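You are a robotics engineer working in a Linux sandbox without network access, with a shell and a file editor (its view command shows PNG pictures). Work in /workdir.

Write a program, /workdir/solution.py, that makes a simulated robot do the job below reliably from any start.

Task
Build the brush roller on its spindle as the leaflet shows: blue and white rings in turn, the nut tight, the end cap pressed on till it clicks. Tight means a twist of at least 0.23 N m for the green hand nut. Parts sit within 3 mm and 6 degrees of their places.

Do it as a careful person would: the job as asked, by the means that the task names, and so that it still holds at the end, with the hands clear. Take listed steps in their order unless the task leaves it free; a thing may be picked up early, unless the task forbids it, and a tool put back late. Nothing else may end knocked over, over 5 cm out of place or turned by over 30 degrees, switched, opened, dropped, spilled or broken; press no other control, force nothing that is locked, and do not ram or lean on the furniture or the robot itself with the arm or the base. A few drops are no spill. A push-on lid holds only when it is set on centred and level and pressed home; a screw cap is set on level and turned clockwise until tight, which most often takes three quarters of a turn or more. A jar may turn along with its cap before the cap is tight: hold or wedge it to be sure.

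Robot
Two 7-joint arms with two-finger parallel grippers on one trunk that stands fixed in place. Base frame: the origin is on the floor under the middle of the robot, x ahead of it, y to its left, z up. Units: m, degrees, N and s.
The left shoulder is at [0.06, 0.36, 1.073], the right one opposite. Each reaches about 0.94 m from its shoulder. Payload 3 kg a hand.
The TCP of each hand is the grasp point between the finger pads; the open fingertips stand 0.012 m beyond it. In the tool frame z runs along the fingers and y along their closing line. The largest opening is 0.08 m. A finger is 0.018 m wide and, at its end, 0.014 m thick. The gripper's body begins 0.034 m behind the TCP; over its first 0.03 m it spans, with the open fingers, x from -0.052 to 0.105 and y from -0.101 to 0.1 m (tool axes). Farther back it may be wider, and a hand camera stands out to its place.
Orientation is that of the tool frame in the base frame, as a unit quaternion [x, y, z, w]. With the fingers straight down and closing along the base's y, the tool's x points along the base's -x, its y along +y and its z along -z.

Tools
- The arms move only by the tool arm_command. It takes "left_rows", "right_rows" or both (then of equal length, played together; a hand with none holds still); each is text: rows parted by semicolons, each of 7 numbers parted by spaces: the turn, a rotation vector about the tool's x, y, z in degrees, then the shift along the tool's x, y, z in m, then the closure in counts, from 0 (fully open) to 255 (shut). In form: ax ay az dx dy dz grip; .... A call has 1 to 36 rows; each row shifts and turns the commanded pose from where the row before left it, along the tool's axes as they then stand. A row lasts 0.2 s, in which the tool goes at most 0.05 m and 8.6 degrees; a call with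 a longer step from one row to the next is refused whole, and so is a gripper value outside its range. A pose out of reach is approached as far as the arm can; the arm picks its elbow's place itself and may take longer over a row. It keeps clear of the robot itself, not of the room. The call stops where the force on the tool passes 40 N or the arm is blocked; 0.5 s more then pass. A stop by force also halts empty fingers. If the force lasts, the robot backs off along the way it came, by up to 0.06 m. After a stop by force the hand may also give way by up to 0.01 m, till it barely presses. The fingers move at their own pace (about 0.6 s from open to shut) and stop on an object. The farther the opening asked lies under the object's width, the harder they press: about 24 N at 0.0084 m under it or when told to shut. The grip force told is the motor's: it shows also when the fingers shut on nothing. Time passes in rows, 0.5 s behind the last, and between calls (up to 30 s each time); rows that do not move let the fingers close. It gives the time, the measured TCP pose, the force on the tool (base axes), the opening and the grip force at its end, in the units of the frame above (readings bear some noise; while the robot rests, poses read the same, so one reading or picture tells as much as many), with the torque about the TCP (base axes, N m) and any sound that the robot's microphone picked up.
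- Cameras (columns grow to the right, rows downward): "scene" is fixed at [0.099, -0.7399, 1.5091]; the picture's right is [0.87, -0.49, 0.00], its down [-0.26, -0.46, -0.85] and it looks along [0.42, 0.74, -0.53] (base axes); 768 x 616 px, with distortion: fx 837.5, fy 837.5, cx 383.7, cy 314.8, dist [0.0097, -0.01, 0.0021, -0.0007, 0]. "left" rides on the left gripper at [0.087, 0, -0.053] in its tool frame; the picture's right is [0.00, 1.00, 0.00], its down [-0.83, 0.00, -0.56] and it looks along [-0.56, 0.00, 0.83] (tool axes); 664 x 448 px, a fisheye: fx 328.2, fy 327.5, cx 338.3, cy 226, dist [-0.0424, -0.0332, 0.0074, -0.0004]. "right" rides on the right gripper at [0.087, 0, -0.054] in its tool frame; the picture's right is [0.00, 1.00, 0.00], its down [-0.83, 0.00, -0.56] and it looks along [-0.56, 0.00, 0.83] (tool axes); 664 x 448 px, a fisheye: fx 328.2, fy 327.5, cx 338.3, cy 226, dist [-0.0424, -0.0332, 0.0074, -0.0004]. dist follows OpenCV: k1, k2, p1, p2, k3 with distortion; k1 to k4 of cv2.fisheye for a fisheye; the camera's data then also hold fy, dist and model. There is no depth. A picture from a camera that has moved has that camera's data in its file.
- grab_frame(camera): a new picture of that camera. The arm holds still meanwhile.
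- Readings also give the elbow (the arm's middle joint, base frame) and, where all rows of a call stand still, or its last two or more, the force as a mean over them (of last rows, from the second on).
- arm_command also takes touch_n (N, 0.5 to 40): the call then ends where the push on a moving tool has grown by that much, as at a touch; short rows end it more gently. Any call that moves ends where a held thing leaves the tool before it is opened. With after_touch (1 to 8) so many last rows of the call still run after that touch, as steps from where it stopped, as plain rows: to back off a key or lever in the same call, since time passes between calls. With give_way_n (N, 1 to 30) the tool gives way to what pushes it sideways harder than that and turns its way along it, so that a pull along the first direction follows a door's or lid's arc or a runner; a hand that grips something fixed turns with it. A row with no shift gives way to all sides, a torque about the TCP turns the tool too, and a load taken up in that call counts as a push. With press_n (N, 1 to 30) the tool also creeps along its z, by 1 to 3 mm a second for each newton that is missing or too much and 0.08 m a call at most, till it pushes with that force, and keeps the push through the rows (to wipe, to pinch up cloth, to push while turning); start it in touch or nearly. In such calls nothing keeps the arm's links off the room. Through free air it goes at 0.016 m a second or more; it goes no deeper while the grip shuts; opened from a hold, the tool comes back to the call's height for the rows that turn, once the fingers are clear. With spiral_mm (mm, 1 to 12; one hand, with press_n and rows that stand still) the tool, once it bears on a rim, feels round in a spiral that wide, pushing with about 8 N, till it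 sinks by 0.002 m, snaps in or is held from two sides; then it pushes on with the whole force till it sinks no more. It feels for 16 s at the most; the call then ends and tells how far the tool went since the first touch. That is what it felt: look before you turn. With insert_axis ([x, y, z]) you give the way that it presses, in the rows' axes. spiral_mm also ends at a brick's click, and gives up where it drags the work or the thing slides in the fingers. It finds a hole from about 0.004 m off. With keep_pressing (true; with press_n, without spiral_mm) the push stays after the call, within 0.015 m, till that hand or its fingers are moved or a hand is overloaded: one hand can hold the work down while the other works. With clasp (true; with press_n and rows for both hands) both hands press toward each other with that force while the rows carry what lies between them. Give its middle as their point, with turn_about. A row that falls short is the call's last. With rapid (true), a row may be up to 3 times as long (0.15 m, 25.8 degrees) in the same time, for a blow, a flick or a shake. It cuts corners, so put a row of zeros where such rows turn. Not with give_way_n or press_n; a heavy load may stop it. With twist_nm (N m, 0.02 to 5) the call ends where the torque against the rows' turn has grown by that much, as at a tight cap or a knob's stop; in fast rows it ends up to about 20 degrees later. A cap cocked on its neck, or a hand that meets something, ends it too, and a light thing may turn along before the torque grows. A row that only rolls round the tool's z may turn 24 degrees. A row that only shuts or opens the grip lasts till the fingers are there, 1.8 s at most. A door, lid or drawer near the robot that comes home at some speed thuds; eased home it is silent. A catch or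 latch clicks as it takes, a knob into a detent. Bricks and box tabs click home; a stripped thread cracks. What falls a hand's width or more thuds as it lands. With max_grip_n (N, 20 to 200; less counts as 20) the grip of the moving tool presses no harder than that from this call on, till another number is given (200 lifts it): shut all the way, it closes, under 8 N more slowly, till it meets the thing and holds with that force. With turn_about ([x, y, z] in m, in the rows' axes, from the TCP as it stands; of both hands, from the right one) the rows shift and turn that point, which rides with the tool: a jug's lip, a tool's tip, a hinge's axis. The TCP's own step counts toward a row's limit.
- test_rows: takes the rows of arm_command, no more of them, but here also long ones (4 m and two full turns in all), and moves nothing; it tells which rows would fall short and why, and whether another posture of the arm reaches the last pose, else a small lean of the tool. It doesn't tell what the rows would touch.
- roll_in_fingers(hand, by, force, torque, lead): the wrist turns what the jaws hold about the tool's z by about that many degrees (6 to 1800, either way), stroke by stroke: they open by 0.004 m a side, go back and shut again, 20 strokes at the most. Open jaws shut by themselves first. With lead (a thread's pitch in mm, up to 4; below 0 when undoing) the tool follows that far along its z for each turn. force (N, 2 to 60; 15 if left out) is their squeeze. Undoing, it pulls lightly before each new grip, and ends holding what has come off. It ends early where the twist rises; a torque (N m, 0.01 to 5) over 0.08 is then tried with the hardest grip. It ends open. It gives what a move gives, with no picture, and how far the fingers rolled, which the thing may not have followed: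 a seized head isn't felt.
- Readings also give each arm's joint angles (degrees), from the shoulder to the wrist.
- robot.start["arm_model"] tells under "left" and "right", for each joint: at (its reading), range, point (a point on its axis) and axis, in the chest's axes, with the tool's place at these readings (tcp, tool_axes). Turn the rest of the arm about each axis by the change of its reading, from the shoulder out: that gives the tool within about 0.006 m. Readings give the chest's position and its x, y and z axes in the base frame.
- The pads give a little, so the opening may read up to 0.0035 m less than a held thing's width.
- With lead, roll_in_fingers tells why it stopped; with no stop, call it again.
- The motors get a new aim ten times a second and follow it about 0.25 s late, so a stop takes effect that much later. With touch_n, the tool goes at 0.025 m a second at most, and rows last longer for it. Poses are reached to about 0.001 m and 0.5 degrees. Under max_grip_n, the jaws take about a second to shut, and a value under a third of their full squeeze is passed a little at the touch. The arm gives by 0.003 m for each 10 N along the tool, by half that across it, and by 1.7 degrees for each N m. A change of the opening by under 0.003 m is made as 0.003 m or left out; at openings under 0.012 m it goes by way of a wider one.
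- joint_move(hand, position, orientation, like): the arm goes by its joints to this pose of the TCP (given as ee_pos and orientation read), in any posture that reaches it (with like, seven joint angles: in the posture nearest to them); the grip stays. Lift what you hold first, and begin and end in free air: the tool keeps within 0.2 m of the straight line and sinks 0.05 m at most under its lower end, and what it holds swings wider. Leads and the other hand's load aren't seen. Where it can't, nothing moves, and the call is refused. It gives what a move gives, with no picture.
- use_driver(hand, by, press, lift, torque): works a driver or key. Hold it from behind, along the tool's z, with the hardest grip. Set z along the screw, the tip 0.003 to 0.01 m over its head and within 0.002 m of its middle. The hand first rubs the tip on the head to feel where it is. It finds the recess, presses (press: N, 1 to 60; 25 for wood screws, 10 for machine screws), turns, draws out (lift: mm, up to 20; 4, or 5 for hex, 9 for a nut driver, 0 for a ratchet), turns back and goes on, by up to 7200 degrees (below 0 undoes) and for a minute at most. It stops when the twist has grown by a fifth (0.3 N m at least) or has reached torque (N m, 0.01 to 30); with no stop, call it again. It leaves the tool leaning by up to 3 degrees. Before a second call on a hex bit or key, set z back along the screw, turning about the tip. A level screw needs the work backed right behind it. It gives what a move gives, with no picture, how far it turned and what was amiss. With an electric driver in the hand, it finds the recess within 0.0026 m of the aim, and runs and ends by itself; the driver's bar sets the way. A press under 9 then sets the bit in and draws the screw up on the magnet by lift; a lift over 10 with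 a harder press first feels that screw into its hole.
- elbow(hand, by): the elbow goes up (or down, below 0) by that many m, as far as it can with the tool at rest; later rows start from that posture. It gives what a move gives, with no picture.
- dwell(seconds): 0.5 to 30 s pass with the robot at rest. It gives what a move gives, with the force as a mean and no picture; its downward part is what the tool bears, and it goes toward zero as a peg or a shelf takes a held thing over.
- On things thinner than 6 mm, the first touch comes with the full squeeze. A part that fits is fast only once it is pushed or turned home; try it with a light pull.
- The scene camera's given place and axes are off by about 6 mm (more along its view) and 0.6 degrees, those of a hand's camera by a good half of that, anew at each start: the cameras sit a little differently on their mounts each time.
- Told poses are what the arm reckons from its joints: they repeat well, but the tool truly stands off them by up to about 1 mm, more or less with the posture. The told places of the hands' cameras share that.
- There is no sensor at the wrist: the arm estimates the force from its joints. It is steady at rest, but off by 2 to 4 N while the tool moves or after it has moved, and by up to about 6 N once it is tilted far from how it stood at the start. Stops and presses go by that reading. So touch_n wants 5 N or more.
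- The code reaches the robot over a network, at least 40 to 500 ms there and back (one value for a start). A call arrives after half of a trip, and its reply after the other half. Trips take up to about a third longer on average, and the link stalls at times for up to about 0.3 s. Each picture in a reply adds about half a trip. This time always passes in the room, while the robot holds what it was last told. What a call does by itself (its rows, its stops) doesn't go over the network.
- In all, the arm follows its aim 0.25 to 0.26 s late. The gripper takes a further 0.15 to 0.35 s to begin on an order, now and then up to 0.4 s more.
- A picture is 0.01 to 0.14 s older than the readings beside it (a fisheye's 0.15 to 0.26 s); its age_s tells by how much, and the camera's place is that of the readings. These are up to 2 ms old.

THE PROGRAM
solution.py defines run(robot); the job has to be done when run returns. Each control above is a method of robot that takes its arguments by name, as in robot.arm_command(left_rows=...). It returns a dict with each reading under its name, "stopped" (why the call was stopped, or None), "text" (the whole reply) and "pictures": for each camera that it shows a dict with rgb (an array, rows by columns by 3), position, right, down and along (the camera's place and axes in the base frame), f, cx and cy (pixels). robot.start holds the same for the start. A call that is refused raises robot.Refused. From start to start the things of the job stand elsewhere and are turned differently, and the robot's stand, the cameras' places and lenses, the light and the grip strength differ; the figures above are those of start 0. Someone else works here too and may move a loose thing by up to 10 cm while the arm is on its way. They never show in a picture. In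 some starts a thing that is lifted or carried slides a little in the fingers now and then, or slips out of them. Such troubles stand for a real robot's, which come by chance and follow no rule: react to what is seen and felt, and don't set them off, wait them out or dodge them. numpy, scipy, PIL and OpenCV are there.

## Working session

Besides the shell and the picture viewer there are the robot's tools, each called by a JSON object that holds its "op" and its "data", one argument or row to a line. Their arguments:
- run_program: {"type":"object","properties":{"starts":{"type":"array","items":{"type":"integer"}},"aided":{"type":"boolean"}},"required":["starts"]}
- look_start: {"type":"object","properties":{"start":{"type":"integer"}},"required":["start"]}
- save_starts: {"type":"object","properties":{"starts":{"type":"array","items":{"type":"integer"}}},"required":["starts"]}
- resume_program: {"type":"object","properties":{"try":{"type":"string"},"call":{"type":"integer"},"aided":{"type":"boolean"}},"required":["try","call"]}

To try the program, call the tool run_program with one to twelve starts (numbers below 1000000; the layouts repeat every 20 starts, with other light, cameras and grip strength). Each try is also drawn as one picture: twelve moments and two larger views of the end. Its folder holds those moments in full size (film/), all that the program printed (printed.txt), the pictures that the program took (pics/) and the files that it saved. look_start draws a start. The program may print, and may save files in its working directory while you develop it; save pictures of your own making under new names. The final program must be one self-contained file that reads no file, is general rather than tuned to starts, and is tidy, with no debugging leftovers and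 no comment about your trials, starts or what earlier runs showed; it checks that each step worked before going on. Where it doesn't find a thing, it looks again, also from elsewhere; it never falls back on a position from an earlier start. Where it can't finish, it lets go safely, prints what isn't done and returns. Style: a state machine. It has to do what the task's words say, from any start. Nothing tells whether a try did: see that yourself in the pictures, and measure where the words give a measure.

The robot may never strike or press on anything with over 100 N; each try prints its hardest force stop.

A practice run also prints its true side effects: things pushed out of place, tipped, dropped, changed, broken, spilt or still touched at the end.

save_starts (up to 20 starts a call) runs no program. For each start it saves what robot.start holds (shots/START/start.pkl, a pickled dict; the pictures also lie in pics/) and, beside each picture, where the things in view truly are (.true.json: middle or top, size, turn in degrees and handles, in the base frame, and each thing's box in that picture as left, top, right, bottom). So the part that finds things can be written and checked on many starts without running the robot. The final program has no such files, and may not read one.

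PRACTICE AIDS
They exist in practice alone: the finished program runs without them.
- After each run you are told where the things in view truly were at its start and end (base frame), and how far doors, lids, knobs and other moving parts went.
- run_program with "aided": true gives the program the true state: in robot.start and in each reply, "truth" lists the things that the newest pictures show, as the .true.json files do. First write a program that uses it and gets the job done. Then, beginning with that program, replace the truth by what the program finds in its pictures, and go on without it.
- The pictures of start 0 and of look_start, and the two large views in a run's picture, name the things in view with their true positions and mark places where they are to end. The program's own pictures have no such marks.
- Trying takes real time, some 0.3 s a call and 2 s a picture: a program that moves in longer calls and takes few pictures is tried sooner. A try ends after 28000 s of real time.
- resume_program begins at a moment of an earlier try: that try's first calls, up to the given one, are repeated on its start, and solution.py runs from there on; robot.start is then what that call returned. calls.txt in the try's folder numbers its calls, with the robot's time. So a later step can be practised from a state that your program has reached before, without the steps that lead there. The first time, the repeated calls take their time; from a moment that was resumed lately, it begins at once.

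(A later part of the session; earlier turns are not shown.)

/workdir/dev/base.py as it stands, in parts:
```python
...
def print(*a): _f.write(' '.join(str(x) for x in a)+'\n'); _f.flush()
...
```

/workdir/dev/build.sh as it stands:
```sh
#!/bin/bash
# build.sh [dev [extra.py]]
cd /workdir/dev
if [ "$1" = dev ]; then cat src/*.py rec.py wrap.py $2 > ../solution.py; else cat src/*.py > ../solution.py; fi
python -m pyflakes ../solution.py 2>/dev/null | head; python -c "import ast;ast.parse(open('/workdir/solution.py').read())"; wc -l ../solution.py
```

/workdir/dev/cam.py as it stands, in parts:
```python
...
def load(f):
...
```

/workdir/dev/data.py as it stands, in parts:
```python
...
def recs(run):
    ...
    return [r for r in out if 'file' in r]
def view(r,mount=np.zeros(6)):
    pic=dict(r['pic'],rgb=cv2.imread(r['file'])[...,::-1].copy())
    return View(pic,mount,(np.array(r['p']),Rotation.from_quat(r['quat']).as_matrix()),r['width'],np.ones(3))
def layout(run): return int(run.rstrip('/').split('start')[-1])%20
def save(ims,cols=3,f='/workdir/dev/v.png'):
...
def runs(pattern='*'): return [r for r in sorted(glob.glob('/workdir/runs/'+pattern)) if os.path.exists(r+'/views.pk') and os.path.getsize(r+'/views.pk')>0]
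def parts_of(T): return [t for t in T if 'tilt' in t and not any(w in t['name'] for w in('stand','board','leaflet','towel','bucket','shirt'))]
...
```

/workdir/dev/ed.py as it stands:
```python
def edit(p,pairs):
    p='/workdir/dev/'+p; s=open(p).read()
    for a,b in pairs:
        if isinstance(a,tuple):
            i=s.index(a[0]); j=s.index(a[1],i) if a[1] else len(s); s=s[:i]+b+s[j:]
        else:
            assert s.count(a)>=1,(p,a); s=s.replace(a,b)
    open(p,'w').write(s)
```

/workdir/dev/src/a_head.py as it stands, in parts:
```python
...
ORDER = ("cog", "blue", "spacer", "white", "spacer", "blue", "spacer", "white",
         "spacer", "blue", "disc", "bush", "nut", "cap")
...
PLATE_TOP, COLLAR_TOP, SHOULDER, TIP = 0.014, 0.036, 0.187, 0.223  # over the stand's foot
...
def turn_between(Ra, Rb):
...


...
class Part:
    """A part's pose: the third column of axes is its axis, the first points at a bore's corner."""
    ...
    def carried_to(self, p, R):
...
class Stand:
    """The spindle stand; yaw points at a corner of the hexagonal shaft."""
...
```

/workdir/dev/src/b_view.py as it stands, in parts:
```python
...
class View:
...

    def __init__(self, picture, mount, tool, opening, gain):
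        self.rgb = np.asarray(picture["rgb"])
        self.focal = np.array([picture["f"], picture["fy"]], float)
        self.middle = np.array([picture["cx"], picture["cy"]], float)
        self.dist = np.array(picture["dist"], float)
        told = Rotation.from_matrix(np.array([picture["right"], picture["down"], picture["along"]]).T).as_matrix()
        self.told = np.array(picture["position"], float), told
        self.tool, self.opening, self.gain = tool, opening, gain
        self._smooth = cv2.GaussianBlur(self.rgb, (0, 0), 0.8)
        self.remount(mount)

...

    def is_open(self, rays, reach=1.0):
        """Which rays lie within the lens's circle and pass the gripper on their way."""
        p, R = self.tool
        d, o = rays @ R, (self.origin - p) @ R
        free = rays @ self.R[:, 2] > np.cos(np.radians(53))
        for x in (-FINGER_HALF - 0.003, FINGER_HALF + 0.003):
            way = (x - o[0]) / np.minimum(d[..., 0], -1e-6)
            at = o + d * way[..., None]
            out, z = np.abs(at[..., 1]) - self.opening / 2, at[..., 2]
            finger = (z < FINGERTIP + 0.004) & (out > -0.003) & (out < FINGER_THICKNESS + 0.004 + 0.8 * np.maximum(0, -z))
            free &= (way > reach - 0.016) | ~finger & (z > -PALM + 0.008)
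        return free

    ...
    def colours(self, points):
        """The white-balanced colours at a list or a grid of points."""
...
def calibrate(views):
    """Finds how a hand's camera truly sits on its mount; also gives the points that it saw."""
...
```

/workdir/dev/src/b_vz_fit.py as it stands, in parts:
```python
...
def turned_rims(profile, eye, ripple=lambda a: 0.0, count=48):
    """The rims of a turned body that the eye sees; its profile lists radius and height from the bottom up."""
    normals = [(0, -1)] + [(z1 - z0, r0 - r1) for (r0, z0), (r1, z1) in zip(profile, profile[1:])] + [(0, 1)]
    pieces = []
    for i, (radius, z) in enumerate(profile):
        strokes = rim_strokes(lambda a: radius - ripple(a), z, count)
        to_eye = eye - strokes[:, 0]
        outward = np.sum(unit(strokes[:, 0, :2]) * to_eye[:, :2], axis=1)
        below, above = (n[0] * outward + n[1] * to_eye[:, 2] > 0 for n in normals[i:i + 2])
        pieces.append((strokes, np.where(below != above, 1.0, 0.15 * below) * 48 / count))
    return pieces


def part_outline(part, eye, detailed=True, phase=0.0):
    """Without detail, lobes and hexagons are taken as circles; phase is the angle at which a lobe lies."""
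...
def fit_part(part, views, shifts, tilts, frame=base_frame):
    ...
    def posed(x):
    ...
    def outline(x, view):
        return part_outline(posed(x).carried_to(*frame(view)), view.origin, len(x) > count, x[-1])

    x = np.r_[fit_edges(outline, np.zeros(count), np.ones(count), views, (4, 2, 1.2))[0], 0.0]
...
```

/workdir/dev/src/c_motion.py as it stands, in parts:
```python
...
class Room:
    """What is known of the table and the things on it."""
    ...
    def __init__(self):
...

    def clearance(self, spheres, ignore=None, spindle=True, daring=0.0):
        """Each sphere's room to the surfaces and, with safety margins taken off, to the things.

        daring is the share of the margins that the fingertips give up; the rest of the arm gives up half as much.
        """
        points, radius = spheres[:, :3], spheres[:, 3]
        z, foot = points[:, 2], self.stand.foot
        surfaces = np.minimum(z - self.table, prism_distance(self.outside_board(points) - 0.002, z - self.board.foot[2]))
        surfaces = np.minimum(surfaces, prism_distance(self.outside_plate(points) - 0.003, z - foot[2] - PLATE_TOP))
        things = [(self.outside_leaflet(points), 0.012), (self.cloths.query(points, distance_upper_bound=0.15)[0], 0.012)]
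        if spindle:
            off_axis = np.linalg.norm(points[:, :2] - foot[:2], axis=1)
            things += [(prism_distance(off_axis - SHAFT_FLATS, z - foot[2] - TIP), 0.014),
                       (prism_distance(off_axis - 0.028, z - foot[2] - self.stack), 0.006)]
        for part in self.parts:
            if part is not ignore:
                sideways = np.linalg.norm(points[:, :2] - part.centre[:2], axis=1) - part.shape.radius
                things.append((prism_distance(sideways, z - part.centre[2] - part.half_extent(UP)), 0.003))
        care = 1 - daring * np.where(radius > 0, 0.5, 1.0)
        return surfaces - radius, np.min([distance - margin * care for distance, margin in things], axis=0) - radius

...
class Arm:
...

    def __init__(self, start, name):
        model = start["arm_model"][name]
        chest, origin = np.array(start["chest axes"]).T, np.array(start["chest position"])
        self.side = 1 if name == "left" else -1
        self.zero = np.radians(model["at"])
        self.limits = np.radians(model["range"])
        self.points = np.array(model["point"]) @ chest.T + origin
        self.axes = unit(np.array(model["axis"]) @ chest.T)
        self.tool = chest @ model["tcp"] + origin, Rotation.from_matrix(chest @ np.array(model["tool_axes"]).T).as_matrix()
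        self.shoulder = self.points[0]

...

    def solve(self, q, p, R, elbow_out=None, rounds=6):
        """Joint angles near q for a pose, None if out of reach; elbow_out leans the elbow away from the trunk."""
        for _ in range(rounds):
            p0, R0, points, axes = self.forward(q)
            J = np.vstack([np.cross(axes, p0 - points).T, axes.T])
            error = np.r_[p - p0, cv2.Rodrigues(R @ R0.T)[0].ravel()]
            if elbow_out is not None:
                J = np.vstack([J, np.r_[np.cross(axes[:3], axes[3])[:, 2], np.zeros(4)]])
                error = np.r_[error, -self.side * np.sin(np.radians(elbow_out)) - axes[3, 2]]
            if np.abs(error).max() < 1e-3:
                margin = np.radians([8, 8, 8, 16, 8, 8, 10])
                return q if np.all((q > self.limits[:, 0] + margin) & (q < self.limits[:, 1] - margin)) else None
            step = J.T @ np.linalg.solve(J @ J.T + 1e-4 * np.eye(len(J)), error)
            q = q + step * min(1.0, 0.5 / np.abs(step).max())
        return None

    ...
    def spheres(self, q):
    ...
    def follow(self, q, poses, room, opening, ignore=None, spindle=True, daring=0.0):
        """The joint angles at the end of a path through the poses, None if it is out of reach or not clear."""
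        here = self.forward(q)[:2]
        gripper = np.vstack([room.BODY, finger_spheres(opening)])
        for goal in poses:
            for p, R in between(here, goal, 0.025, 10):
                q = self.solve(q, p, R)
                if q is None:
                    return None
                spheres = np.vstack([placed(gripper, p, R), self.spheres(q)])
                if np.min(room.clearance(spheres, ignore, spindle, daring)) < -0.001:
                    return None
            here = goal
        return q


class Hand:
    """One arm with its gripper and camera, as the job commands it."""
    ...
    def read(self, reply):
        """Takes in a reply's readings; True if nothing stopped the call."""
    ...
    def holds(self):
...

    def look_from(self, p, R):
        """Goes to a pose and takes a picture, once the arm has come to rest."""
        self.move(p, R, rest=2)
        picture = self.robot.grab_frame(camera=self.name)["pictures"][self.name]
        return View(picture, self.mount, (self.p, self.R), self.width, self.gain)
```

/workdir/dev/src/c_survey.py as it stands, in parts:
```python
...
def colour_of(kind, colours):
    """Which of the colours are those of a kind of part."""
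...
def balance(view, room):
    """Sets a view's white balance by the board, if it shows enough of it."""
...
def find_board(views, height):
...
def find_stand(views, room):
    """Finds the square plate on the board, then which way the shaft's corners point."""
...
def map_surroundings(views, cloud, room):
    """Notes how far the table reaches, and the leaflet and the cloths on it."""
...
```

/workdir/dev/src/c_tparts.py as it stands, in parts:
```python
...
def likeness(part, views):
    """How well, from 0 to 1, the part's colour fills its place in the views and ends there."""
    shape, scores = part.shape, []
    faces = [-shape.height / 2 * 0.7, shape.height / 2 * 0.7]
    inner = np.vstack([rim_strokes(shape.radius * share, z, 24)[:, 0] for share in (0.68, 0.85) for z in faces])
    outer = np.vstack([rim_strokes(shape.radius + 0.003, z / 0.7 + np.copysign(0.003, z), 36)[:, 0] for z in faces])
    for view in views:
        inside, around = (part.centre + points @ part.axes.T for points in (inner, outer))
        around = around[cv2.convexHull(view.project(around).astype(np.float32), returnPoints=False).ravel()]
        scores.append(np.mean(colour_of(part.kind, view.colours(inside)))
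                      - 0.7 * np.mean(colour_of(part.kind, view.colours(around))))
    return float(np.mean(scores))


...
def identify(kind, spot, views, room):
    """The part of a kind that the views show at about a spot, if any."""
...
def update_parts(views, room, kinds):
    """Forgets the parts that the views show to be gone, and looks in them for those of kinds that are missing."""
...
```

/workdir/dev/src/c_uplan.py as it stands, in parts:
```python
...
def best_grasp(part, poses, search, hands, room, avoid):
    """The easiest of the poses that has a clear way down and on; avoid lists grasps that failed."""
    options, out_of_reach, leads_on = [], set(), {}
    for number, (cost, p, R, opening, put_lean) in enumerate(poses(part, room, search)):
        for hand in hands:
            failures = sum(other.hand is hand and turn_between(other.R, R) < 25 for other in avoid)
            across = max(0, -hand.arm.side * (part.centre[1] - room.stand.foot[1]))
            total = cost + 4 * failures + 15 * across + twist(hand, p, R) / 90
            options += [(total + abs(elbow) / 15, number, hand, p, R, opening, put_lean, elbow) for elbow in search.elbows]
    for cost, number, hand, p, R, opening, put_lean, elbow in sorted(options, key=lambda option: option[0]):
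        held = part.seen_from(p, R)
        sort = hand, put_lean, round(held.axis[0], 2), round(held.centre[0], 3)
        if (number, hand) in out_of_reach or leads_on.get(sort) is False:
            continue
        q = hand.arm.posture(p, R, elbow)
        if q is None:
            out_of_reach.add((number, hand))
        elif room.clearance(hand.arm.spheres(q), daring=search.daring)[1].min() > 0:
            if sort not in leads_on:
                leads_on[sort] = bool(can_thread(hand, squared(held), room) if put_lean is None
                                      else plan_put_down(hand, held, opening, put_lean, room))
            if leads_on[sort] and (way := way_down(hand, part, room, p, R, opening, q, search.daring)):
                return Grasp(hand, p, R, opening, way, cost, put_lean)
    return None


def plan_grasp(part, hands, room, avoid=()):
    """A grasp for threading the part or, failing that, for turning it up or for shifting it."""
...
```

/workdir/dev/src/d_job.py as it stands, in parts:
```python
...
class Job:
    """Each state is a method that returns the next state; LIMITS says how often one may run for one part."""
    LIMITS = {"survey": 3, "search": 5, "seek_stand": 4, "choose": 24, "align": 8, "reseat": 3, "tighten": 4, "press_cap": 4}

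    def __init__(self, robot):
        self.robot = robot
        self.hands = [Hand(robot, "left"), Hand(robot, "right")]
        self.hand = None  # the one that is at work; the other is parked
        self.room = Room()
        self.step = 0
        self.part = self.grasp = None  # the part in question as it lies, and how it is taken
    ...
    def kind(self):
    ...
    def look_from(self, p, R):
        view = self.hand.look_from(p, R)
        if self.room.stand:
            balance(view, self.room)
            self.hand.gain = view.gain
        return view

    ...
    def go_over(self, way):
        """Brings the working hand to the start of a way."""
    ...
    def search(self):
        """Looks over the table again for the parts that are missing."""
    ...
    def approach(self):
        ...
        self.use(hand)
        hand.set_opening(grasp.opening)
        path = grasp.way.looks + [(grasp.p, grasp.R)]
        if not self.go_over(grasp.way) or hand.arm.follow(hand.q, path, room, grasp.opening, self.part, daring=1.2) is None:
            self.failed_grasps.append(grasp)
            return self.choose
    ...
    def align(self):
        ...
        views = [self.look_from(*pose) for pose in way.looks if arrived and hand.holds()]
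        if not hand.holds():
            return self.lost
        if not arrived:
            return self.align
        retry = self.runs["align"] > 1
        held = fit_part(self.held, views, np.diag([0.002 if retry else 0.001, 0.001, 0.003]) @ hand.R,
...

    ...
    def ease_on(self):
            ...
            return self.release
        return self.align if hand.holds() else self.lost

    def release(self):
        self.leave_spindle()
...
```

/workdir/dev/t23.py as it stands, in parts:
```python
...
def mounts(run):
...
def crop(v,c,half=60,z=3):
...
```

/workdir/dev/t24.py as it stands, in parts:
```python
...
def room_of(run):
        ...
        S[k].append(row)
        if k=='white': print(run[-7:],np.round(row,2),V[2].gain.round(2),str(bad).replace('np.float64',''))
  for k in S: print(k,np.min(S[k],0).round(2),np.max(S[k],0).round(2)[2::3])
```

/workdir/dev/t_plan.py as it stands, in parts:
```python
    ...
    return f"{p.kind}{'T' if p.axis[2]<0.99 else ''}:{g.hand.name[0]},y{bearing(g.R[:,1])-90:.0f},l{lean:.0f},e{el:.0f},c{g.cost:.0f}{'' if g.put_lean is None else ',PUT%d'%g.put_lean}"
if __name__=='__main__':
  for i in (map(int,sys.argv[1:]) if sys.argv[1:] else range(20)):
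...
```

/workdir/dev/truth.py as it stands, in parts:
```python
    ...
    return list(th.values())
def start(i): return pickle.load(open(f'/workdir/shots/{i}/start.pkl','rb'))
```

```bash
cd /workdir/runs && sed -n '/13 cap choose 1$/,$p' 015_start117/log.txt | cut -c1-250 | awk 'NR<16 || /plan_grasp/' | head -44; echo; sed -n '/13 cap choose 1$/,/13 cap thread/p' 015_start111/log.txt | grep -v "look\|=====" | cut -c1-230 | grep -v "^#" 
```

```text
===== 13 cap choose 1
   plan_grasp 0.3s cap [0.7945, 0.0384, 0.7562] tilt=0 q=0.60 -> right yaw=-90 lean=30 open=0.032 cost=8.3 put=None
===== 13 cap approach 1
#428 806s r join p=[0.7934, 0.0344, 1.0629] e=[-89.9, 29.9, 0.1] F=[0.0, -0.3, 0.8] Mz=0.02 w=0.08 g=0.0  
===== 13 cap choose 2
   plan_grasp 0.3s cap [0.7945, 0.0384, 0.7562] tilt=0 q=0.60 -> right yaw=-90 lean=30 open=0.032 cost=12.3 put=None
===== 13 cap approach 2
#429 808s r join p=[0.7936, 0.0343, 1.0628] e=[-89.9, 29.9, 0.1] F=[0.1, -0.7, 0.5] Mz=0.05 w=0.08 g=0.1  
===== 13 cap choose 3
   plan_grasp 0.4s cap [0.7945, 0.0384, 0.7562] tilt=0 q=0.60 -> right yaw=-90 lean=30 open=0.032 cost=16.3 put=None
===== 13 cap approach 3
#430 809s r join p=[0.7936, 0.0343, 1.0628] e=[-89.9, 29.9, 0.1] F=[0.1, -0.6, 0.5] Mz=0.03 w=0.08 g=0.0  
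===== 13 cap choose 4
   plan_grasp 0.4s cap [0.7945, 0.0384, 0.7562] tilt=0 q=0.60 -> right yaw=-90 lean=30 open=0.032 cost=20.3 put=None
===== 13 cap approach 4
   plan_grasp 0.4s cap [0.7945, 0.0384, 0.7562] tilt=0 q=0.60 -> right yaw=-90 lean=30 open=0.032 cost=24.3 put=None
   plan_grasp 0.5s cap [0.7945, 0.0384, 0.7562] tilt=0 q=0.60 -> right yaw=-90 lean=30 open=0.032 cost=28.3 put=None
   plan_grasp 0.4s cap [0.7945, 0.0384, 0.7562] tilt=0 q=0.60 -> right yaw=-90 lean=30 open=0.032 cost=32.3 put=None
   plan_grasp 0.4s cap [0.7945, 0.0384, 0.7562] tilt=0 q=0.60 -> right yaw=-90 lean=30 open=0.032 cost=36.3 put=None
   plan_grasp 0.4s cap [0.7945, 0.0384, 0.7562] tilt=0 q=0.60 -> right yaw=-90 lean=30 open=0.032 cost=40.3 put=None
   plan_grasp 0.4s cap [0.7945, 0.0384, 0.7562] tilt=0 q=0.60 -> right yaw=-90 lean=30 open=0.032 cost=44.3 put=None
   plan_grasp 0.6s cap [0.7945, 0.0384, 0.7562] tilt=0 q=0.60 -> right yaw=-90 lean=30 open=0.032 cost=48.3 put=None
   plan_grasp 0.3s cap [0.7945, 0.0384, 0.7562] tilt=0 q=0.60 -> right yaw=-90 lean=30 open=0.032 cost=52.3 put=None
   plan_grasp 0.4s cap [0.7945, 0.0384, 0.7562] tilt=0 q=0.60 -> right yaw=-90 lean=30 open=0.032 cost=56.3 put=None
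   plan_grasp 0.3s cap [0.7945, 0.0384, 0.7562] tilt=0 q=0.60 -> right yaw=-90 lean=30 open=0.032 cost=60.3 put=None
   plan_grasp 0.4s cap [0.7945, 0.0384, 0.7562] tilt=0 q=0.60 -> right yaw=-90 lean=30 open=0.032 cost=64.3 put=None
   plan_grasp 0.4s cap [0.7945, 0.0384, 0.7562] tilt=0 q=0.60 -> right yaw=-90 lean=30 open=0.032 cost=68.3 put=None
   plan_grasp 0.4s cap [0.7945, 0.0384, 0.7562] tilt=0 q=0.60 -> right yaw=-90 lean=30 open=0.032 cost=72.3 put=None
   plan_grasp 0.4s cap [0.7945, 0.0384, 0.7562] tilt=0 q=0.60 -> right yaw=-90 lean=30 open=0.032 cost=76.3 put=None
   plan_grasp 0.4s cap [0.7945, 0.0384, 0.7562] tilt=0 q=0.60 -> right yaw=-90 lean=30 open=0.032 cost=80.3 put=None
   plan_grasp 0.4s cap [0.7945, 0.0384, 0.7562] tilt=0 q=0.60 -> right yaw=-90 lean=30 open=0.032 cost=84.3 put=None
   plan_grasp 0.4s cap [0.7945, 0.0384, 0.7562] tilt=0 q=0.60 -> right yaw=-90 lean=30 open=0.032 cost=88.3 put=None
   plan_grasp 0.5s cap [0.7945, 0.0384, 0.7562] tilt=0 q=0.60 -> right yaw=-90 lean=30 open=0.032 cost=92.3 put=None
   plan_grasp 0.4s cap [0.7945, 0.0384, 0.7562] tilt=0 q=0.60 -> right yaw=-90 lean=30 open=0.032 cost=96.3 put=None
   plan_grasp 0.4s cap [0.7945, 0.0384, 0.7562] tilt=0 q=0.60 -> right yaw=-90 lean=30 open=0.032 cost=100.3 put=None

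   plan_put_down 0.0s [ 0.58  -0.162  0.765]
   plan_grasp 0.9s cap [0.7893, -0.1104, 0.7475] tilt=90 q=0.61 -> right yaw=0 lean=82 open=0.030 cost=1.6 put=-8
   identify 0.4s cap [0.7911, -0.1103, 0.7487] tilt=44 q=0.57 err=[2.1, -0.3, 1.7] tilt=0 [44, 0.57, 1.0, 0, 0.48, 0.88, 90, 0.46, 0.98, 90, 0.49, 0.97]
   plan_put_down 0.0s [ 0.581 -0.162  0.765]
   plan_grasp 0.0s cap [0.7911, -0.1103, 0.7487] tilt=136 q=0.57 -> right yaw=-0 lean=120 open=0.028 cost=-1.6 put=30
   identify 0.4s cap [0.7908, -0.1102, 0.7479] tilt=55 q=0.50 err=[1.8, -0.2, 0.9] tilt=0 [55, 0.5, 0.86, 0, 0.44, 0.82, 90, 0.46, 0.9, 90, 0.44, 0.91]
   plan_put_down 0.0s [ 0.576 -0.162  0.768]
   plan_grasp 1.0s cap [0.7922, -0.1101, 0.7462] tilt=121 q=0.46 -> right yaw=0 lean=113 open=0.028 cost=-0.1 put=-8
   identify 0.4s cap [0.7912, -0.1101, 0.748] tilt=49 q=0.51 err=[2.2, -0.1, 1.0] tilt=0 [49, 0.51, 1.0, 0, 0.47, 0.86, 90, 0.46, 0.97, 90, 0.48, 0.97]
   plan_put_down 0.0s [ 0.576 -0.162  0.767]
   plan_grasp 1.0s cap [0.7912, -0.1101, 0.748] tilt=131 q=0.51 -> right yaw=0 lean=123 open=0.028 cost=-0.6 put=-8
   identify 0.5s cap [0.7909, -0.1105, 0.7488] tilt=43 q=0.54 err=[1.9, -0.5, 1.8] tilt=0 [43, 0.54, 1.0, 0, 0.44, 0.86, 90, 0.45, 0.97, 90, 0.46, 0.97]
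   plan_put_down 0.0s [ 0.576 -0.162  0.768]
   plan_put_down 0.0s [ 0.591 -0.1    0.766]
   plan_grasp 0.4s cap [0.5776, -0.1612, 0.7568] tilt=180 q=0.54 -> right yaw=20 lean=150 open=0.028 cost=0.4 put=52
   plan_put_down 0.0s [ 0.591 -0.1    0.766]
   plan_grasp 0.5s cap [0.5776, -0.1612, 0.7568] tilt=180 q=0.54 -> right yaw=50 lean=150 open=0.028 cost=0.7 put=52
   identify 0.5s cap [0.5759, -0.1618, 0.7581] tilt=0 q=0.60 err=[-0.1, -0.8, 1.1] tilt=0 [0, 0.6, 1.0, 90, 0.51, 1.0, 90, 0.49, 1.0, 90, 0.55, 1.0]
   plan_grasp 0.2s cap [0.5759, -0.1617, 0.758] tilt=0 q=0.60 -> right yaw=20 lean=0 open=0.032 cost=0.0 put=None
   identify 0.4s cap [0.5763, -0.1616, 0.7582] tilt=0 q=0.63 err=[0.3, -0.6, 1.2] tilt=0 [0, 0.63, 1.0, 90, 0.59, 1.0, 90, 0.5, 1.0, 90, 0.52, 1.0]
   fit_part 0.1s held [-0.3, 0.2, 5.1] d=[0.3, 0.2, -0.2] pitch=1.3 q=0.66 err=[0.2, 0.3, 0.9] tilt=0
   track_stand 0.1s [0.6401, 0.0359, 0.7493] yaw=-0.6
   fit_spindle 0.1s [0.6407, 0.0352, 0.7502] q=0.47 shift=[0.6, -0.7, 0.9]
```

```bash
cd /workdir/dev && ls ../runs/015_start117; tail -3 ../runs/015_start117/calls.txt | cut -c1-600; cat > t31.py <<'EOF'
from t23 import *
ims=[]
for run,c in [('/workdir/runs/015_start111',[0.789,-0.11,0.747]),('/workdir/runs/015_start69',[0.79,-0.131,0.747])]:
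    M=mounts(run); R=recs(run)
    A=[r for r in R if r['tag']=='13 cap approach' and r['p'][2]<0.95][:6]
    for r in A:
        v=view(r,M[r['hand']]); im=crop(v,c,45,2.2); cv2.putText(im,f"n{r['n']} z{r['p'][2]:.2f}",(3,14),0,0.5,(255,255,0),1); ims.append(im)
save(ims,6)
EOF
python t31.py; sed -n '/13 cap choose 1$/,/13 cap thread/p' ../runs/015_start69/log.txt | grep -v "look\|=====" | cut -c1-230 | grep -v "^#";  sed -n '/13 cap choose 1$/,/13 cap thread/p' ../runs/015_start109/log.txt | grep -v "look\|=====" | cut -c1-230 | grep -v "^#"
```

```text
calls.txt
film
film.png
log.txt
pics
printed.txt
solution.py
start.pk
views.pk
450 831.3 s joint_move
451 832.5 s joint_move
452 836.5 s joint_move
   plan_grasp 0.1s cap [0.7899, -0.1315, 0.7471] tilt=0 q=0.60 -> right yaw=0 lean=-15 open=0.032 cost=4.7 put=None
   identify 0.7s cap [0.7904, -0.1317, 0.7489] tilt=37 q=0.52 err=[0.4, -0.7, 1.9] tilt=0 [37, 0.52, 1.0, 0, 0.45, 0.85, 90, 0.49, 0.95, 90, 0.47, 0.95]
   plan_grasp 2.7s cap [0.7904, -0.1317, 0.7489] tilt=37 q=0.52 -> right yaw=-165 lean=52 open=0.080 cost=12.7 put=None
   identify 0.5s cap [0.7893, -0.1309, 0.7472] tilt=0 q=0.57 err=[-0.7, 0.1, 0.2] tilt=0 [0, 0.57, 1.0, 34, 0.51, 0.95, 90, 0.48, 1.0, 90, 0.48, 1.0]
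   plan_grasp 0.3s cap [0.7893, -0.1309, 0.7473] tilt=0 q=0.57 -> right yaw=-180 lean=30 open=0.032 cost=7.9 put=None
   identify 0.5s cap [0.7892, -0.1307, 0.7474] tilt=0 q=0.57 err=[-0.8, 0.3, 0.4] tilt=0 [0, 0.57, 1.0, 24, 0.57, 1.0, 90, 0.48, 1.0, 90, 0.47, 1.0]
   fit_part 0.1s held [-2.8, -0.2, 12.2] d=[-0.4, -0.2, 1.2] pitch=1.9 q=0.59 err=[0.0, 0.3, -1.6] tilt=0
   track_stand 0.1s [0.6406, 0.0347, 0.7499] yaw=-1.3
   fit_spindle 0.0s [0.6403, 0.0354, 0.749] q=0.52 shift=[-0.3, 0.8, -0.9]
   plan_grasp 0.1s cap [0.791, -0.1309, 0.7472] tilt=0 q=0.63 -> right yaw=0 lean=-15 open=0.032 cost=4.7 put=None
   identify 0.4s cap [0.7902, -0.1309, 0.7492] tilt=45 q=0.52 err=[0.2, 0.1, 2.2] tilt=0 [45, 0.52, 1.0, 0, 0.48, 0.88, 90, 0.5, 0.96, 90, 0.48, 0.96]
   plan_put_down 0.0s [ 0.576 -0.163  0.768]
   plan_grasp 3.0s cap [0.7902, -0.1309, 0.7492] tilt=45 q=0.52 -> right yaw=0 lean=-61 open=0.029 cost=0.1 put=-16
   identify 0.4s cap [0.7916, -0.1306, 0.7483] tilt=43 q=0.57 err=[1.6, 0.4, 1.3] tilt=0 [43, 0.57, 1.0, 0, 0.5, 0.92, 90, 0.51, 0.99, 90, 0.48, 0.99]
   plan_put_down 0.0s [ 0.576 -0.162  0.77 ]
   plan_grasp 0.1s cap [0.5775, -0.162, 0.7573] tilt=0 q=0.57 -> right yaw=20 lean=0 open=0.032 cost=0.0 put=None
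   identify 0.4s cap [0.5755, -0.1621, 0.7583] tilt=0 q=0.62 err=[0.5, -0.1, 1.3] tilt=0 [0, 0.62, 1.0, 90, 0.58, 1.0, 90, 0.5, 1.0, 90, 0.5, 1.0]
   fit_part 0.1s held [0.5, -0.1, 4.5] d=[0.4, -0.1, -1.6] pitch=1.1 q=0.63 err=[-0.3, -0.3, 0.2] tilt=0
   track_stand 0.1s [0.6405, 0.0354, 0.7498] yaw=-1.2
   fit_spindle 0.0s [0.6405, 0.0347, 0.7501] q=0.48 shift=[0.1, -0.7, 0.3]
```

View /workdir/dev/v.png

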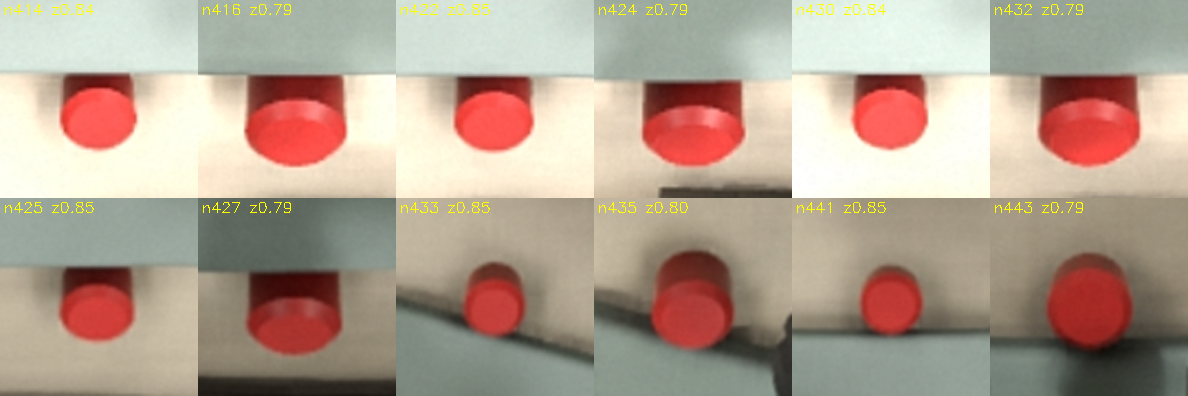

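```bash
cd /workdir/dev && cat t_plan.py | head -40; cat > t32.py <<'EOF'
from t23 import *
import types
def replay_survey(run):
    """room and hands as the program had them after the survey"""
    start=pickle.load(open(run+'/start.pk','rb')); rob=types.SimpleNamespace(start=start)
    hands=[Hand(rob,'left'),Hand(rob,'right')]; R=[r for r in recs(run) if r['tag']=='0 cog survey']
    room=Room(); views=[]; clouds=[]
    for h in hands:
        own=[view(r) for r in R if r['hand']==h.name]
        for v in own: v.room=room
        h.mount,c=calibrate(own); views+=own; clouds.append(c)
    room.board,_=find_board(views,0.745)
    for v in views: balance(v,room)
    room.stand,_=find_stand(views,room); map_surroundings(views,np.vstack(clouds),room)
    return hands,room,views
if __name__=='__main__':
    hands,room,V=replay_survey('/workdir/runs/015_start117')
    room.stand=Stand(np.array([0.691,0.086,0.75]),-1); room.stack=0.214
    p=Part('cap',np.array([0.7945,0.0384,0.7562])); room.parts=[p]
    g=plan_grasp(p,hands,room); print(g.hand.name,g.cost,np.degrees(g.way.q).round(),np.degrees(g.hand.arm.limits).round().T)
    path=g.way.looks+[(g.p,g.R)]
    for d in (0,1.2): print(d,g.hand.arm.follow(g.way.q,path,room,g.opening,p,daring=d))
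    q=g.hand.arm.follow(g.way.q,path,room,g.opening,p,daring=1.2); print(np.degrees(q))
    print(room.clearance(g.hand.arm.spheres(q)))
EOF
python t32.py
```

```text
from data import *
def room_from_truth(T):
    r=Room(); st=[t for t in T if 'stand' in t['name']][0]
    r.stand=Stand(np.array([*st['centre'][:2],st['foot_top_z'][0]]),wrap(st['yaw']+90,60)); r.board=Stand(r.stand.foot.copy(),0.0)
    r.parts=[true_part(t,r.stand.foot) for t in parts_of(T)]
    n=unit([-0.86,0,0.5]); s=unit(np.cross(UP,n)); ax=np.array([s,np.cross(n,s),n]).T
    r.leaflet=(r.stand.foot+[0.186,0,-0.01]-n*0.15,ax,np.array([0.22,0.35,0.15])); r.cloths=cKDTree(np.empty((0,3)))
    return r
class Rb: pass
def setup(i):
    rb=Rb(); rb.start=start(i); return [Hand(rb,'left'),Hand(rb,'right')],room_from_truth(things(i))
def describe(g,p):
    lean=np.degrees(np.arctan2(g.R[:,0]@p.axis,-g.R[:,2]@p.axis)); el=np.degrees(np.arcsin(g.hand.arm.forward(g.way.q)[3][3,2]))
    return f"{p.kind}{'T' if p.axis[2]<0.99 else ''}:{g.hand.name[0]},y{bearing(g.R[:,1])-90:.0f},l{lean:.0f},e{el:.0f},c{g.cost:.0f}{'' if g.put_lean is None else ',PUT%d'%g.put_lean}"
if __name__=='__main__':
  for i in (map(int,sys.argv[1:]) if sys.argv[1:] else range(20)):
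    hands,r=setup(i); out=[]; t=time.time()
    for k in ORDER:
        gs=[(plan_grasp(p,hands,r),p) for p in r.parts if p.kind==k]
        ok=[x for x in gs if x[0]]
        g,p=max(ok,key=lambda x:x[0].cost) if ok else gs[0]
        r.parts.remove(p); r.stack+=p.shape.height
        if g is None: out.append(f'{k}:NONE'); continue
        if g.cost>8 or g.put_lean is not None: out.append(describe(g,p))
    v=[way_to_spindle(h,Part('nut',np.array([0,0,0.0045]),FINGERS_DOWN),r) is not None for h in hands]
    print(i,f'{time.time()-t:.0f}s',v,' '.join(out),flush=True)
right 8.322881265840643 [ 23.  62.  -2.  29.  30.  79. 109.] [[-164.  -99. -164.    6. -164.  -33. -209.]
 [ 164.   99.  164.  174.  164.  179.  119.]]
0 [ 0.4172  1.4154 -0.0144  0.622   0.6068  0.9681  1.6708]
1.2 [ 0.4172  1.4154 -0.0144  0.622   0.6068  0.9681  1.6708]
[23.9046 81.0955 -0.8276 35.6385 34.7656 55.467  95.7307]
(array([0.1363, 0.153 , 0.1645, 0.2025, 0.2257, 0.2446, 0.2522, 0.2362, 0.2532, 0.2808, 0.2204]), array([0.0749, 0.0402, 0.0077, 0.045 , 0.0824, 0.1204, 0.1583, 0.1912, 0.2439, 0.2888, 0.3515]))
```

```bash
cd /workdir/dev && python - <<'EOF'
from ed import edit
edit('src/c_motion.py',[
("    def solve(self, q, p, R, elbow_out=None, rounds=6):","    def solve(self, q, p, R, elbow_out=None, rounds=6, spare=1.0):"),
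("                margin = np.radians([8, 8, 8, 16, 8, 8, 10])\n","                margin = self.SPARE * spare\n"),
("\n    def __init__(self, start, name):\n        model","    SPARE = np.radians([8, 8, 8, 16, 8, 8, 10])  # what a plan leaves over of each joint's range\n\n    def __init__(self, start, name):\n        model"),
("ignore=None, spindle=True, daring=0.0):\n        \"\"\"The joint angles at the end","ignore=None, spindle=True, daring=0.0, spare=1.0):\n        \"\"\"The joint angles at the end"),
("                q = self.solve(q, p, R)\n","                q = self.solve(q, p, R, spare=spare)\n"),
("    def clearance(self, spheres,",'''    def step_hides(self, eye, points):
        """Which points, low down beside the board or the plate, these hide from the eye."""
        hidden = False
        for outside, top in ((self.outside_board, self.board.foot[2]), (self.outside_plate, self.stand.foot[2] + PLATE_TOP)):
            to_eye = eye - points
            at_top = points + to_eye * np.maximum(0, top - points[..., 2:]) / to_eye[..., 2:]
            hidden |= (outside(points) > 0) & (outside(at_top) < 0)
        return hidden

    def clearance(self, spheres,'''),
("    def look_from(self, p, R):","    def look_from(self, p, R, room):"),
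("self.width, self.gain)","self.width, self.gain, room)"),
])
edit('src/b_view.py',[
("opening, gain):","opening, gain, room):"),
("self.tool, self.opening, self.gain = tool, opening, gain","self.tool, self.opening, self.gain, self.room = tool, opening, gain, room"),
("    def is_open(self",'''    def uncovered(self, points):
        return ~self.room.step_hides(self.origin, points)

    def is_open(self'''),
])
edit('src/b_vz_fit.py',[
("        return part_outline(posed(x).carried_to(*frame(view)), view.origin, len(x) > count, x[-1])\n",
"        strokes, weights = part_outline(posed(x).carried_to(*frame(view)), view.origin, len(x) > count, x[-1])\n        return strokes, weights * view.uncovered(strokes[:, 0])\n"),
])
edit('src/c_tparts.py',[
("        scores.append(np.mean(colour_of(part.kind, view.colours(inside)))\n",
"        scores.append(np.average(colour_of(part.kind, view.colours(inside)), weights=view.uncovered(inside) + 0.01)\n"),
])
edit('src/d_job.py',[
("self.hand.look_from(p, R)","self.hand.look_from(p, R, self.room)"),
("        if not self.go_over(grasp.way) or hand.arm.follow(hand.q, path, room, grasp.opening, self.part, daring=1.2) is None:\n",
"        arrived = self.go_over(grasp.way)\n        if not arrived or hand.arm.follow(hand.q, path, room, grasp.opening, self.part, daring=1.2, spare=0.3) is None:\n"),
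])
edit('src/c_uplan.py',[
("""            failures = sum(other.hand is hand and turn_between(other.R, R) < 25 for other in avoid)
""","""            failures = sum(other.hand is hand and np.linalg.norm(other.p - p) < 0.02 and turn_between(other.R, R) < 25
                           for other in avoid)
"""),
("for elbow in search.elbows]\n    for cost, number","\n                        for elbow in search.elbows if failures < 2]\n    for cost, number"),
("put_lean, elbow) \n","put_lean, elbow)\n"),
])
edit('data.py',[("def view(r,mount=np.zeros(6)):","def view(r,mount=np.zeros(6),room=None):"),("r['width'],np.ones(3))","r['width'],np.ones(3),room)")])
EOF
sed -i "s/v=view(r,M\[r\['hand'\]\])/v=view(r,M[r['hand']],room)/" t24.py t30.py
cat > t33.py <<'EOF'
from t32 import *
for run in runs(sys.argv[1]):
    hands,room,V=replay_survey(run); t=time.time(); update_parts(V,room,ORDER); t=time.time()-t
    R=recs(run); T={}
    for r in R[:12]:
        for x in parts_of(r['truth'] or []): T[tuple(x['centre'])]=x
    out=[]
    for p in room.parts:
        x=min([x for x in T.values() if kind(x['name'])==p.kind],key=lambda x:np.linalg.norm(p.centre-x['centre']))
        e=(p.centre-x['centre'])*1000
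        if np.abs(e).max()>3 or abs(p.tilt-x['tilt'])>5: out.append(f"{p.kind} e={e.round()} tilt {p.tilt:.0f}/{x['tilt']}")
    print(run[-12:],len(room.parts),f'{t:.0f}s',out,flush=True)
    M={h.name:h.mount for h in hands}; group=[]
    for r in R:
        i,k,s=r['tag'].split()
        if s!='approach' or k!='cap': group=[]; continue
        v=view(r,M[r['hand']],room); balance(v,room)
        if r['p'][2]>1.0: group=[]
        group.append(v)
        if len(group)==3:
            x=[x for x in r['truth'] if k in x['name']][0]; p=identify(k,np.array(x['centre']),group[1:],room)
            print('    ',r['n'],p and (((p.centre-x['centre'])*1000).round(1),round(p.tilt),str(p.note).replace('np.float64','')))
EOF
python t33.py '015*'
```

```text
015_start107 14 13s []
     402 (array([1. , 1.3, 1.5]), 0, '[(0, (0.6), 1.0), (90, (0.49), 1.0), (90, (0.5), 1.0), (90, (0.51), 1.0)]')
015_start109 14 10s []
     425 (array([-0. ,  0.7,  1. ]), 0, '[(0, (0.61), 1.0), (45, (0.58), 1.0), (90, (0.55), 1.0), (90, (0.53), 1.0)]')
     433 (array([ 1.6,  0.9, -0.1]), 0, '[(0, (0.61), 1.0), (43, (0.54), 1.0), (90, (0.53), 1.0), (90, (0.51), 1.0)]')
     448 (array([0.3, 0.4, 1.3]), 0, '[(0, (0.62), 1.0), (90, (0.58), 1.0), (90, (0.5), 1.0), (90, (0.52), 1.0)]')
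015_start111 14 10s []
     416 (array([1.3, 0.9, 0.7]), 0, '[(0, (0.61), 0.96), (48, (0.58), 1.0), (90, (0.58), 0.96), (90, (0.58), 0.93)]')
     424 (array([0.9, 1.1, 1. ]), 0, '[(0, (0.61), 0.95), (45, (0.58), 0.91), (90, (0.52), 0.95), (90, (0.57), 0.96)]')
     432 (array([0.7, 1.1, 1. ]), 0, '[(0, (0.61), 0.97), (47, (0.58), 1.0), (90, (0.52), 0.96), (90, (0.57), 0.95)]')
     440 (array([0.5, 0.7, 1.1]), 0, '[(0, (0.59), 0.97), (48, (0.56), 1.0), (90, (0.5), 0.96), (90, (0.55), 0.95)]')
     456 (array([-1.1,  0.1,  1. ]), 0, '[(0, (0.6), 1.0), (90, (0.49), 1.0), (90, (0.51), 1.0), (90, (0.55), 1.0)]')
     464 (array([-0.1,  0.6,  1.2]), 0, '[(0, (0.63), 1.0), (90, (0.59), 1.0), (90, (0.5), 1.0), (90, (0.52), 1.0)]')
015_start117 14 12s []
/015_start66 14 9s []
     431 (array([-0.7,  0.8, -0.6]), 0, '[(0, (0.63), 1.0), (90, (0.5), 1.0), (90, (0.51), 1.0), (90, (0.59), 1.0)]')
/015_start69 14 10s []
     427 (array([ 0.1, -0.2, -0. ]), 0, '[(0, (0.6), 1.0), (42, (0.54), 1.0), (90, (0.55), 1.0), (90, (0.53), 1.0)]')
     435 (array([-0.6, -0.5,  0.1]), 0, '[(0, (0.57), 1.0), (34, (0.51), 0.94), (90, (0.5), 1.0), (90, (0.48), 1.0)]')
     443 (array([-0.7, -0.3,  0.5]), 0, '[(0, (0.57), 1.0), (24, (0.57), 1.0), (90, (0.49), 1.0), (90, (0.46), 1.0)]')
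```

```bash
cd /workdir/dev && cat > t34.py <<'EOF'
from t23 import *
from t24 import room_of
import re
src=open('src/b_vz_fit.py').read()
cases=[]
for run in runs('009*')+runs('01[245]*'):
    try: M=mounts(run)
    except Exception: continue
    R=recs(run); room=room_of(run); group=[]
    for r in R:
        i,k,s=r['tag'].split()
        if s!='approach' or k not in('cap','bush'): group=[]; continue
        v=view(r,M[r['hand']],room); balance(v,room)
        if r['p'][2]>1.0: group=[]
        group.append(v)
        if len(group)==3:
            T=[t for t in r['truth'] if k in t['name']]
            if T and (k=='cap' or len(cases)%3==0): cases.append((k,T[0],group[1:],room))
G=sys.modules['data'].__dict__
for w in (0.15,0.5,1.0):
    exec(src.replace('0.15 * below',f'{w} * below'),G); out=[]
    for k,t,V,room in cases:
        p=identify(k,np.array(t['centre']),V,room)
        sc=[(min(a,180-a),q+0.3*l) for a,q,l in p.note]; tr=90 if t['tilt']==90 else 0
        good=max([s for a,s in sc if abs(a-tr)<10],default=0); bad=max([s for a,s in sc if abs(a-tr)>=10],default=0)
        out.append(f"{k[0]}{tr if tr else ''}:{(good-bad)*100:.0f}")
    print(w,' '.join(out),flush=True)
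EOF
python t34.py
```

```text
0.15 b:22 c:3 c:6 b:23 c:8 c:12 b:26 c:12 c:-1 b:22 c:1 c:5 c:6 c90:2 c:3 c:4 c90:7 c90:6 c:3 c:9 c:3 c:5 c:4 c:3 c:4 c:3 c:4 c:5 c:11 c:4 b:23 c:3 c:7 c:0
0.5 b:21 c:3 c:6 b:22 c:6 c:8 b:25 c:7 c:-1 b:22 c:-1 c:5 c:4 c90:2 c:2 c:4 c90:8 c90:9 c:2 c:9 c:2 c:5 c:5 c:0 c:0 c:1 c:1 c:5 c:6 c:4 b:24 c:1 c:5 c:-1
1.0 b:20 c:3 c:4 b:23 c:5 c:5 b:24 c:4 c:-2 b:22 c:-1 c:3 c:3 c90:1 c:0 c:4 c90:11 c90:10 c:1 c:7 c:1 c:1 c:4 c:-2 c:-10 c:-1 c:-1 c:4 c:5 c:4 b:23 c:-1 c:1 c:-1
```

```bash
cd /workdir/dev && python - <<'EOF'
from ed import edit
edit('src/d_job.py',[
("""        return self.align if hand.holds() else self.lost

    def release""","""        if not hand.holds():
            return self.lost
        return self.align if self.runs["ease_on"] % 3 else self.put_back

    def release"""),
('"align": 8','"align": 14'),
])
EOF
./build.sh dev
```

```text
1861 ../solution.py
```

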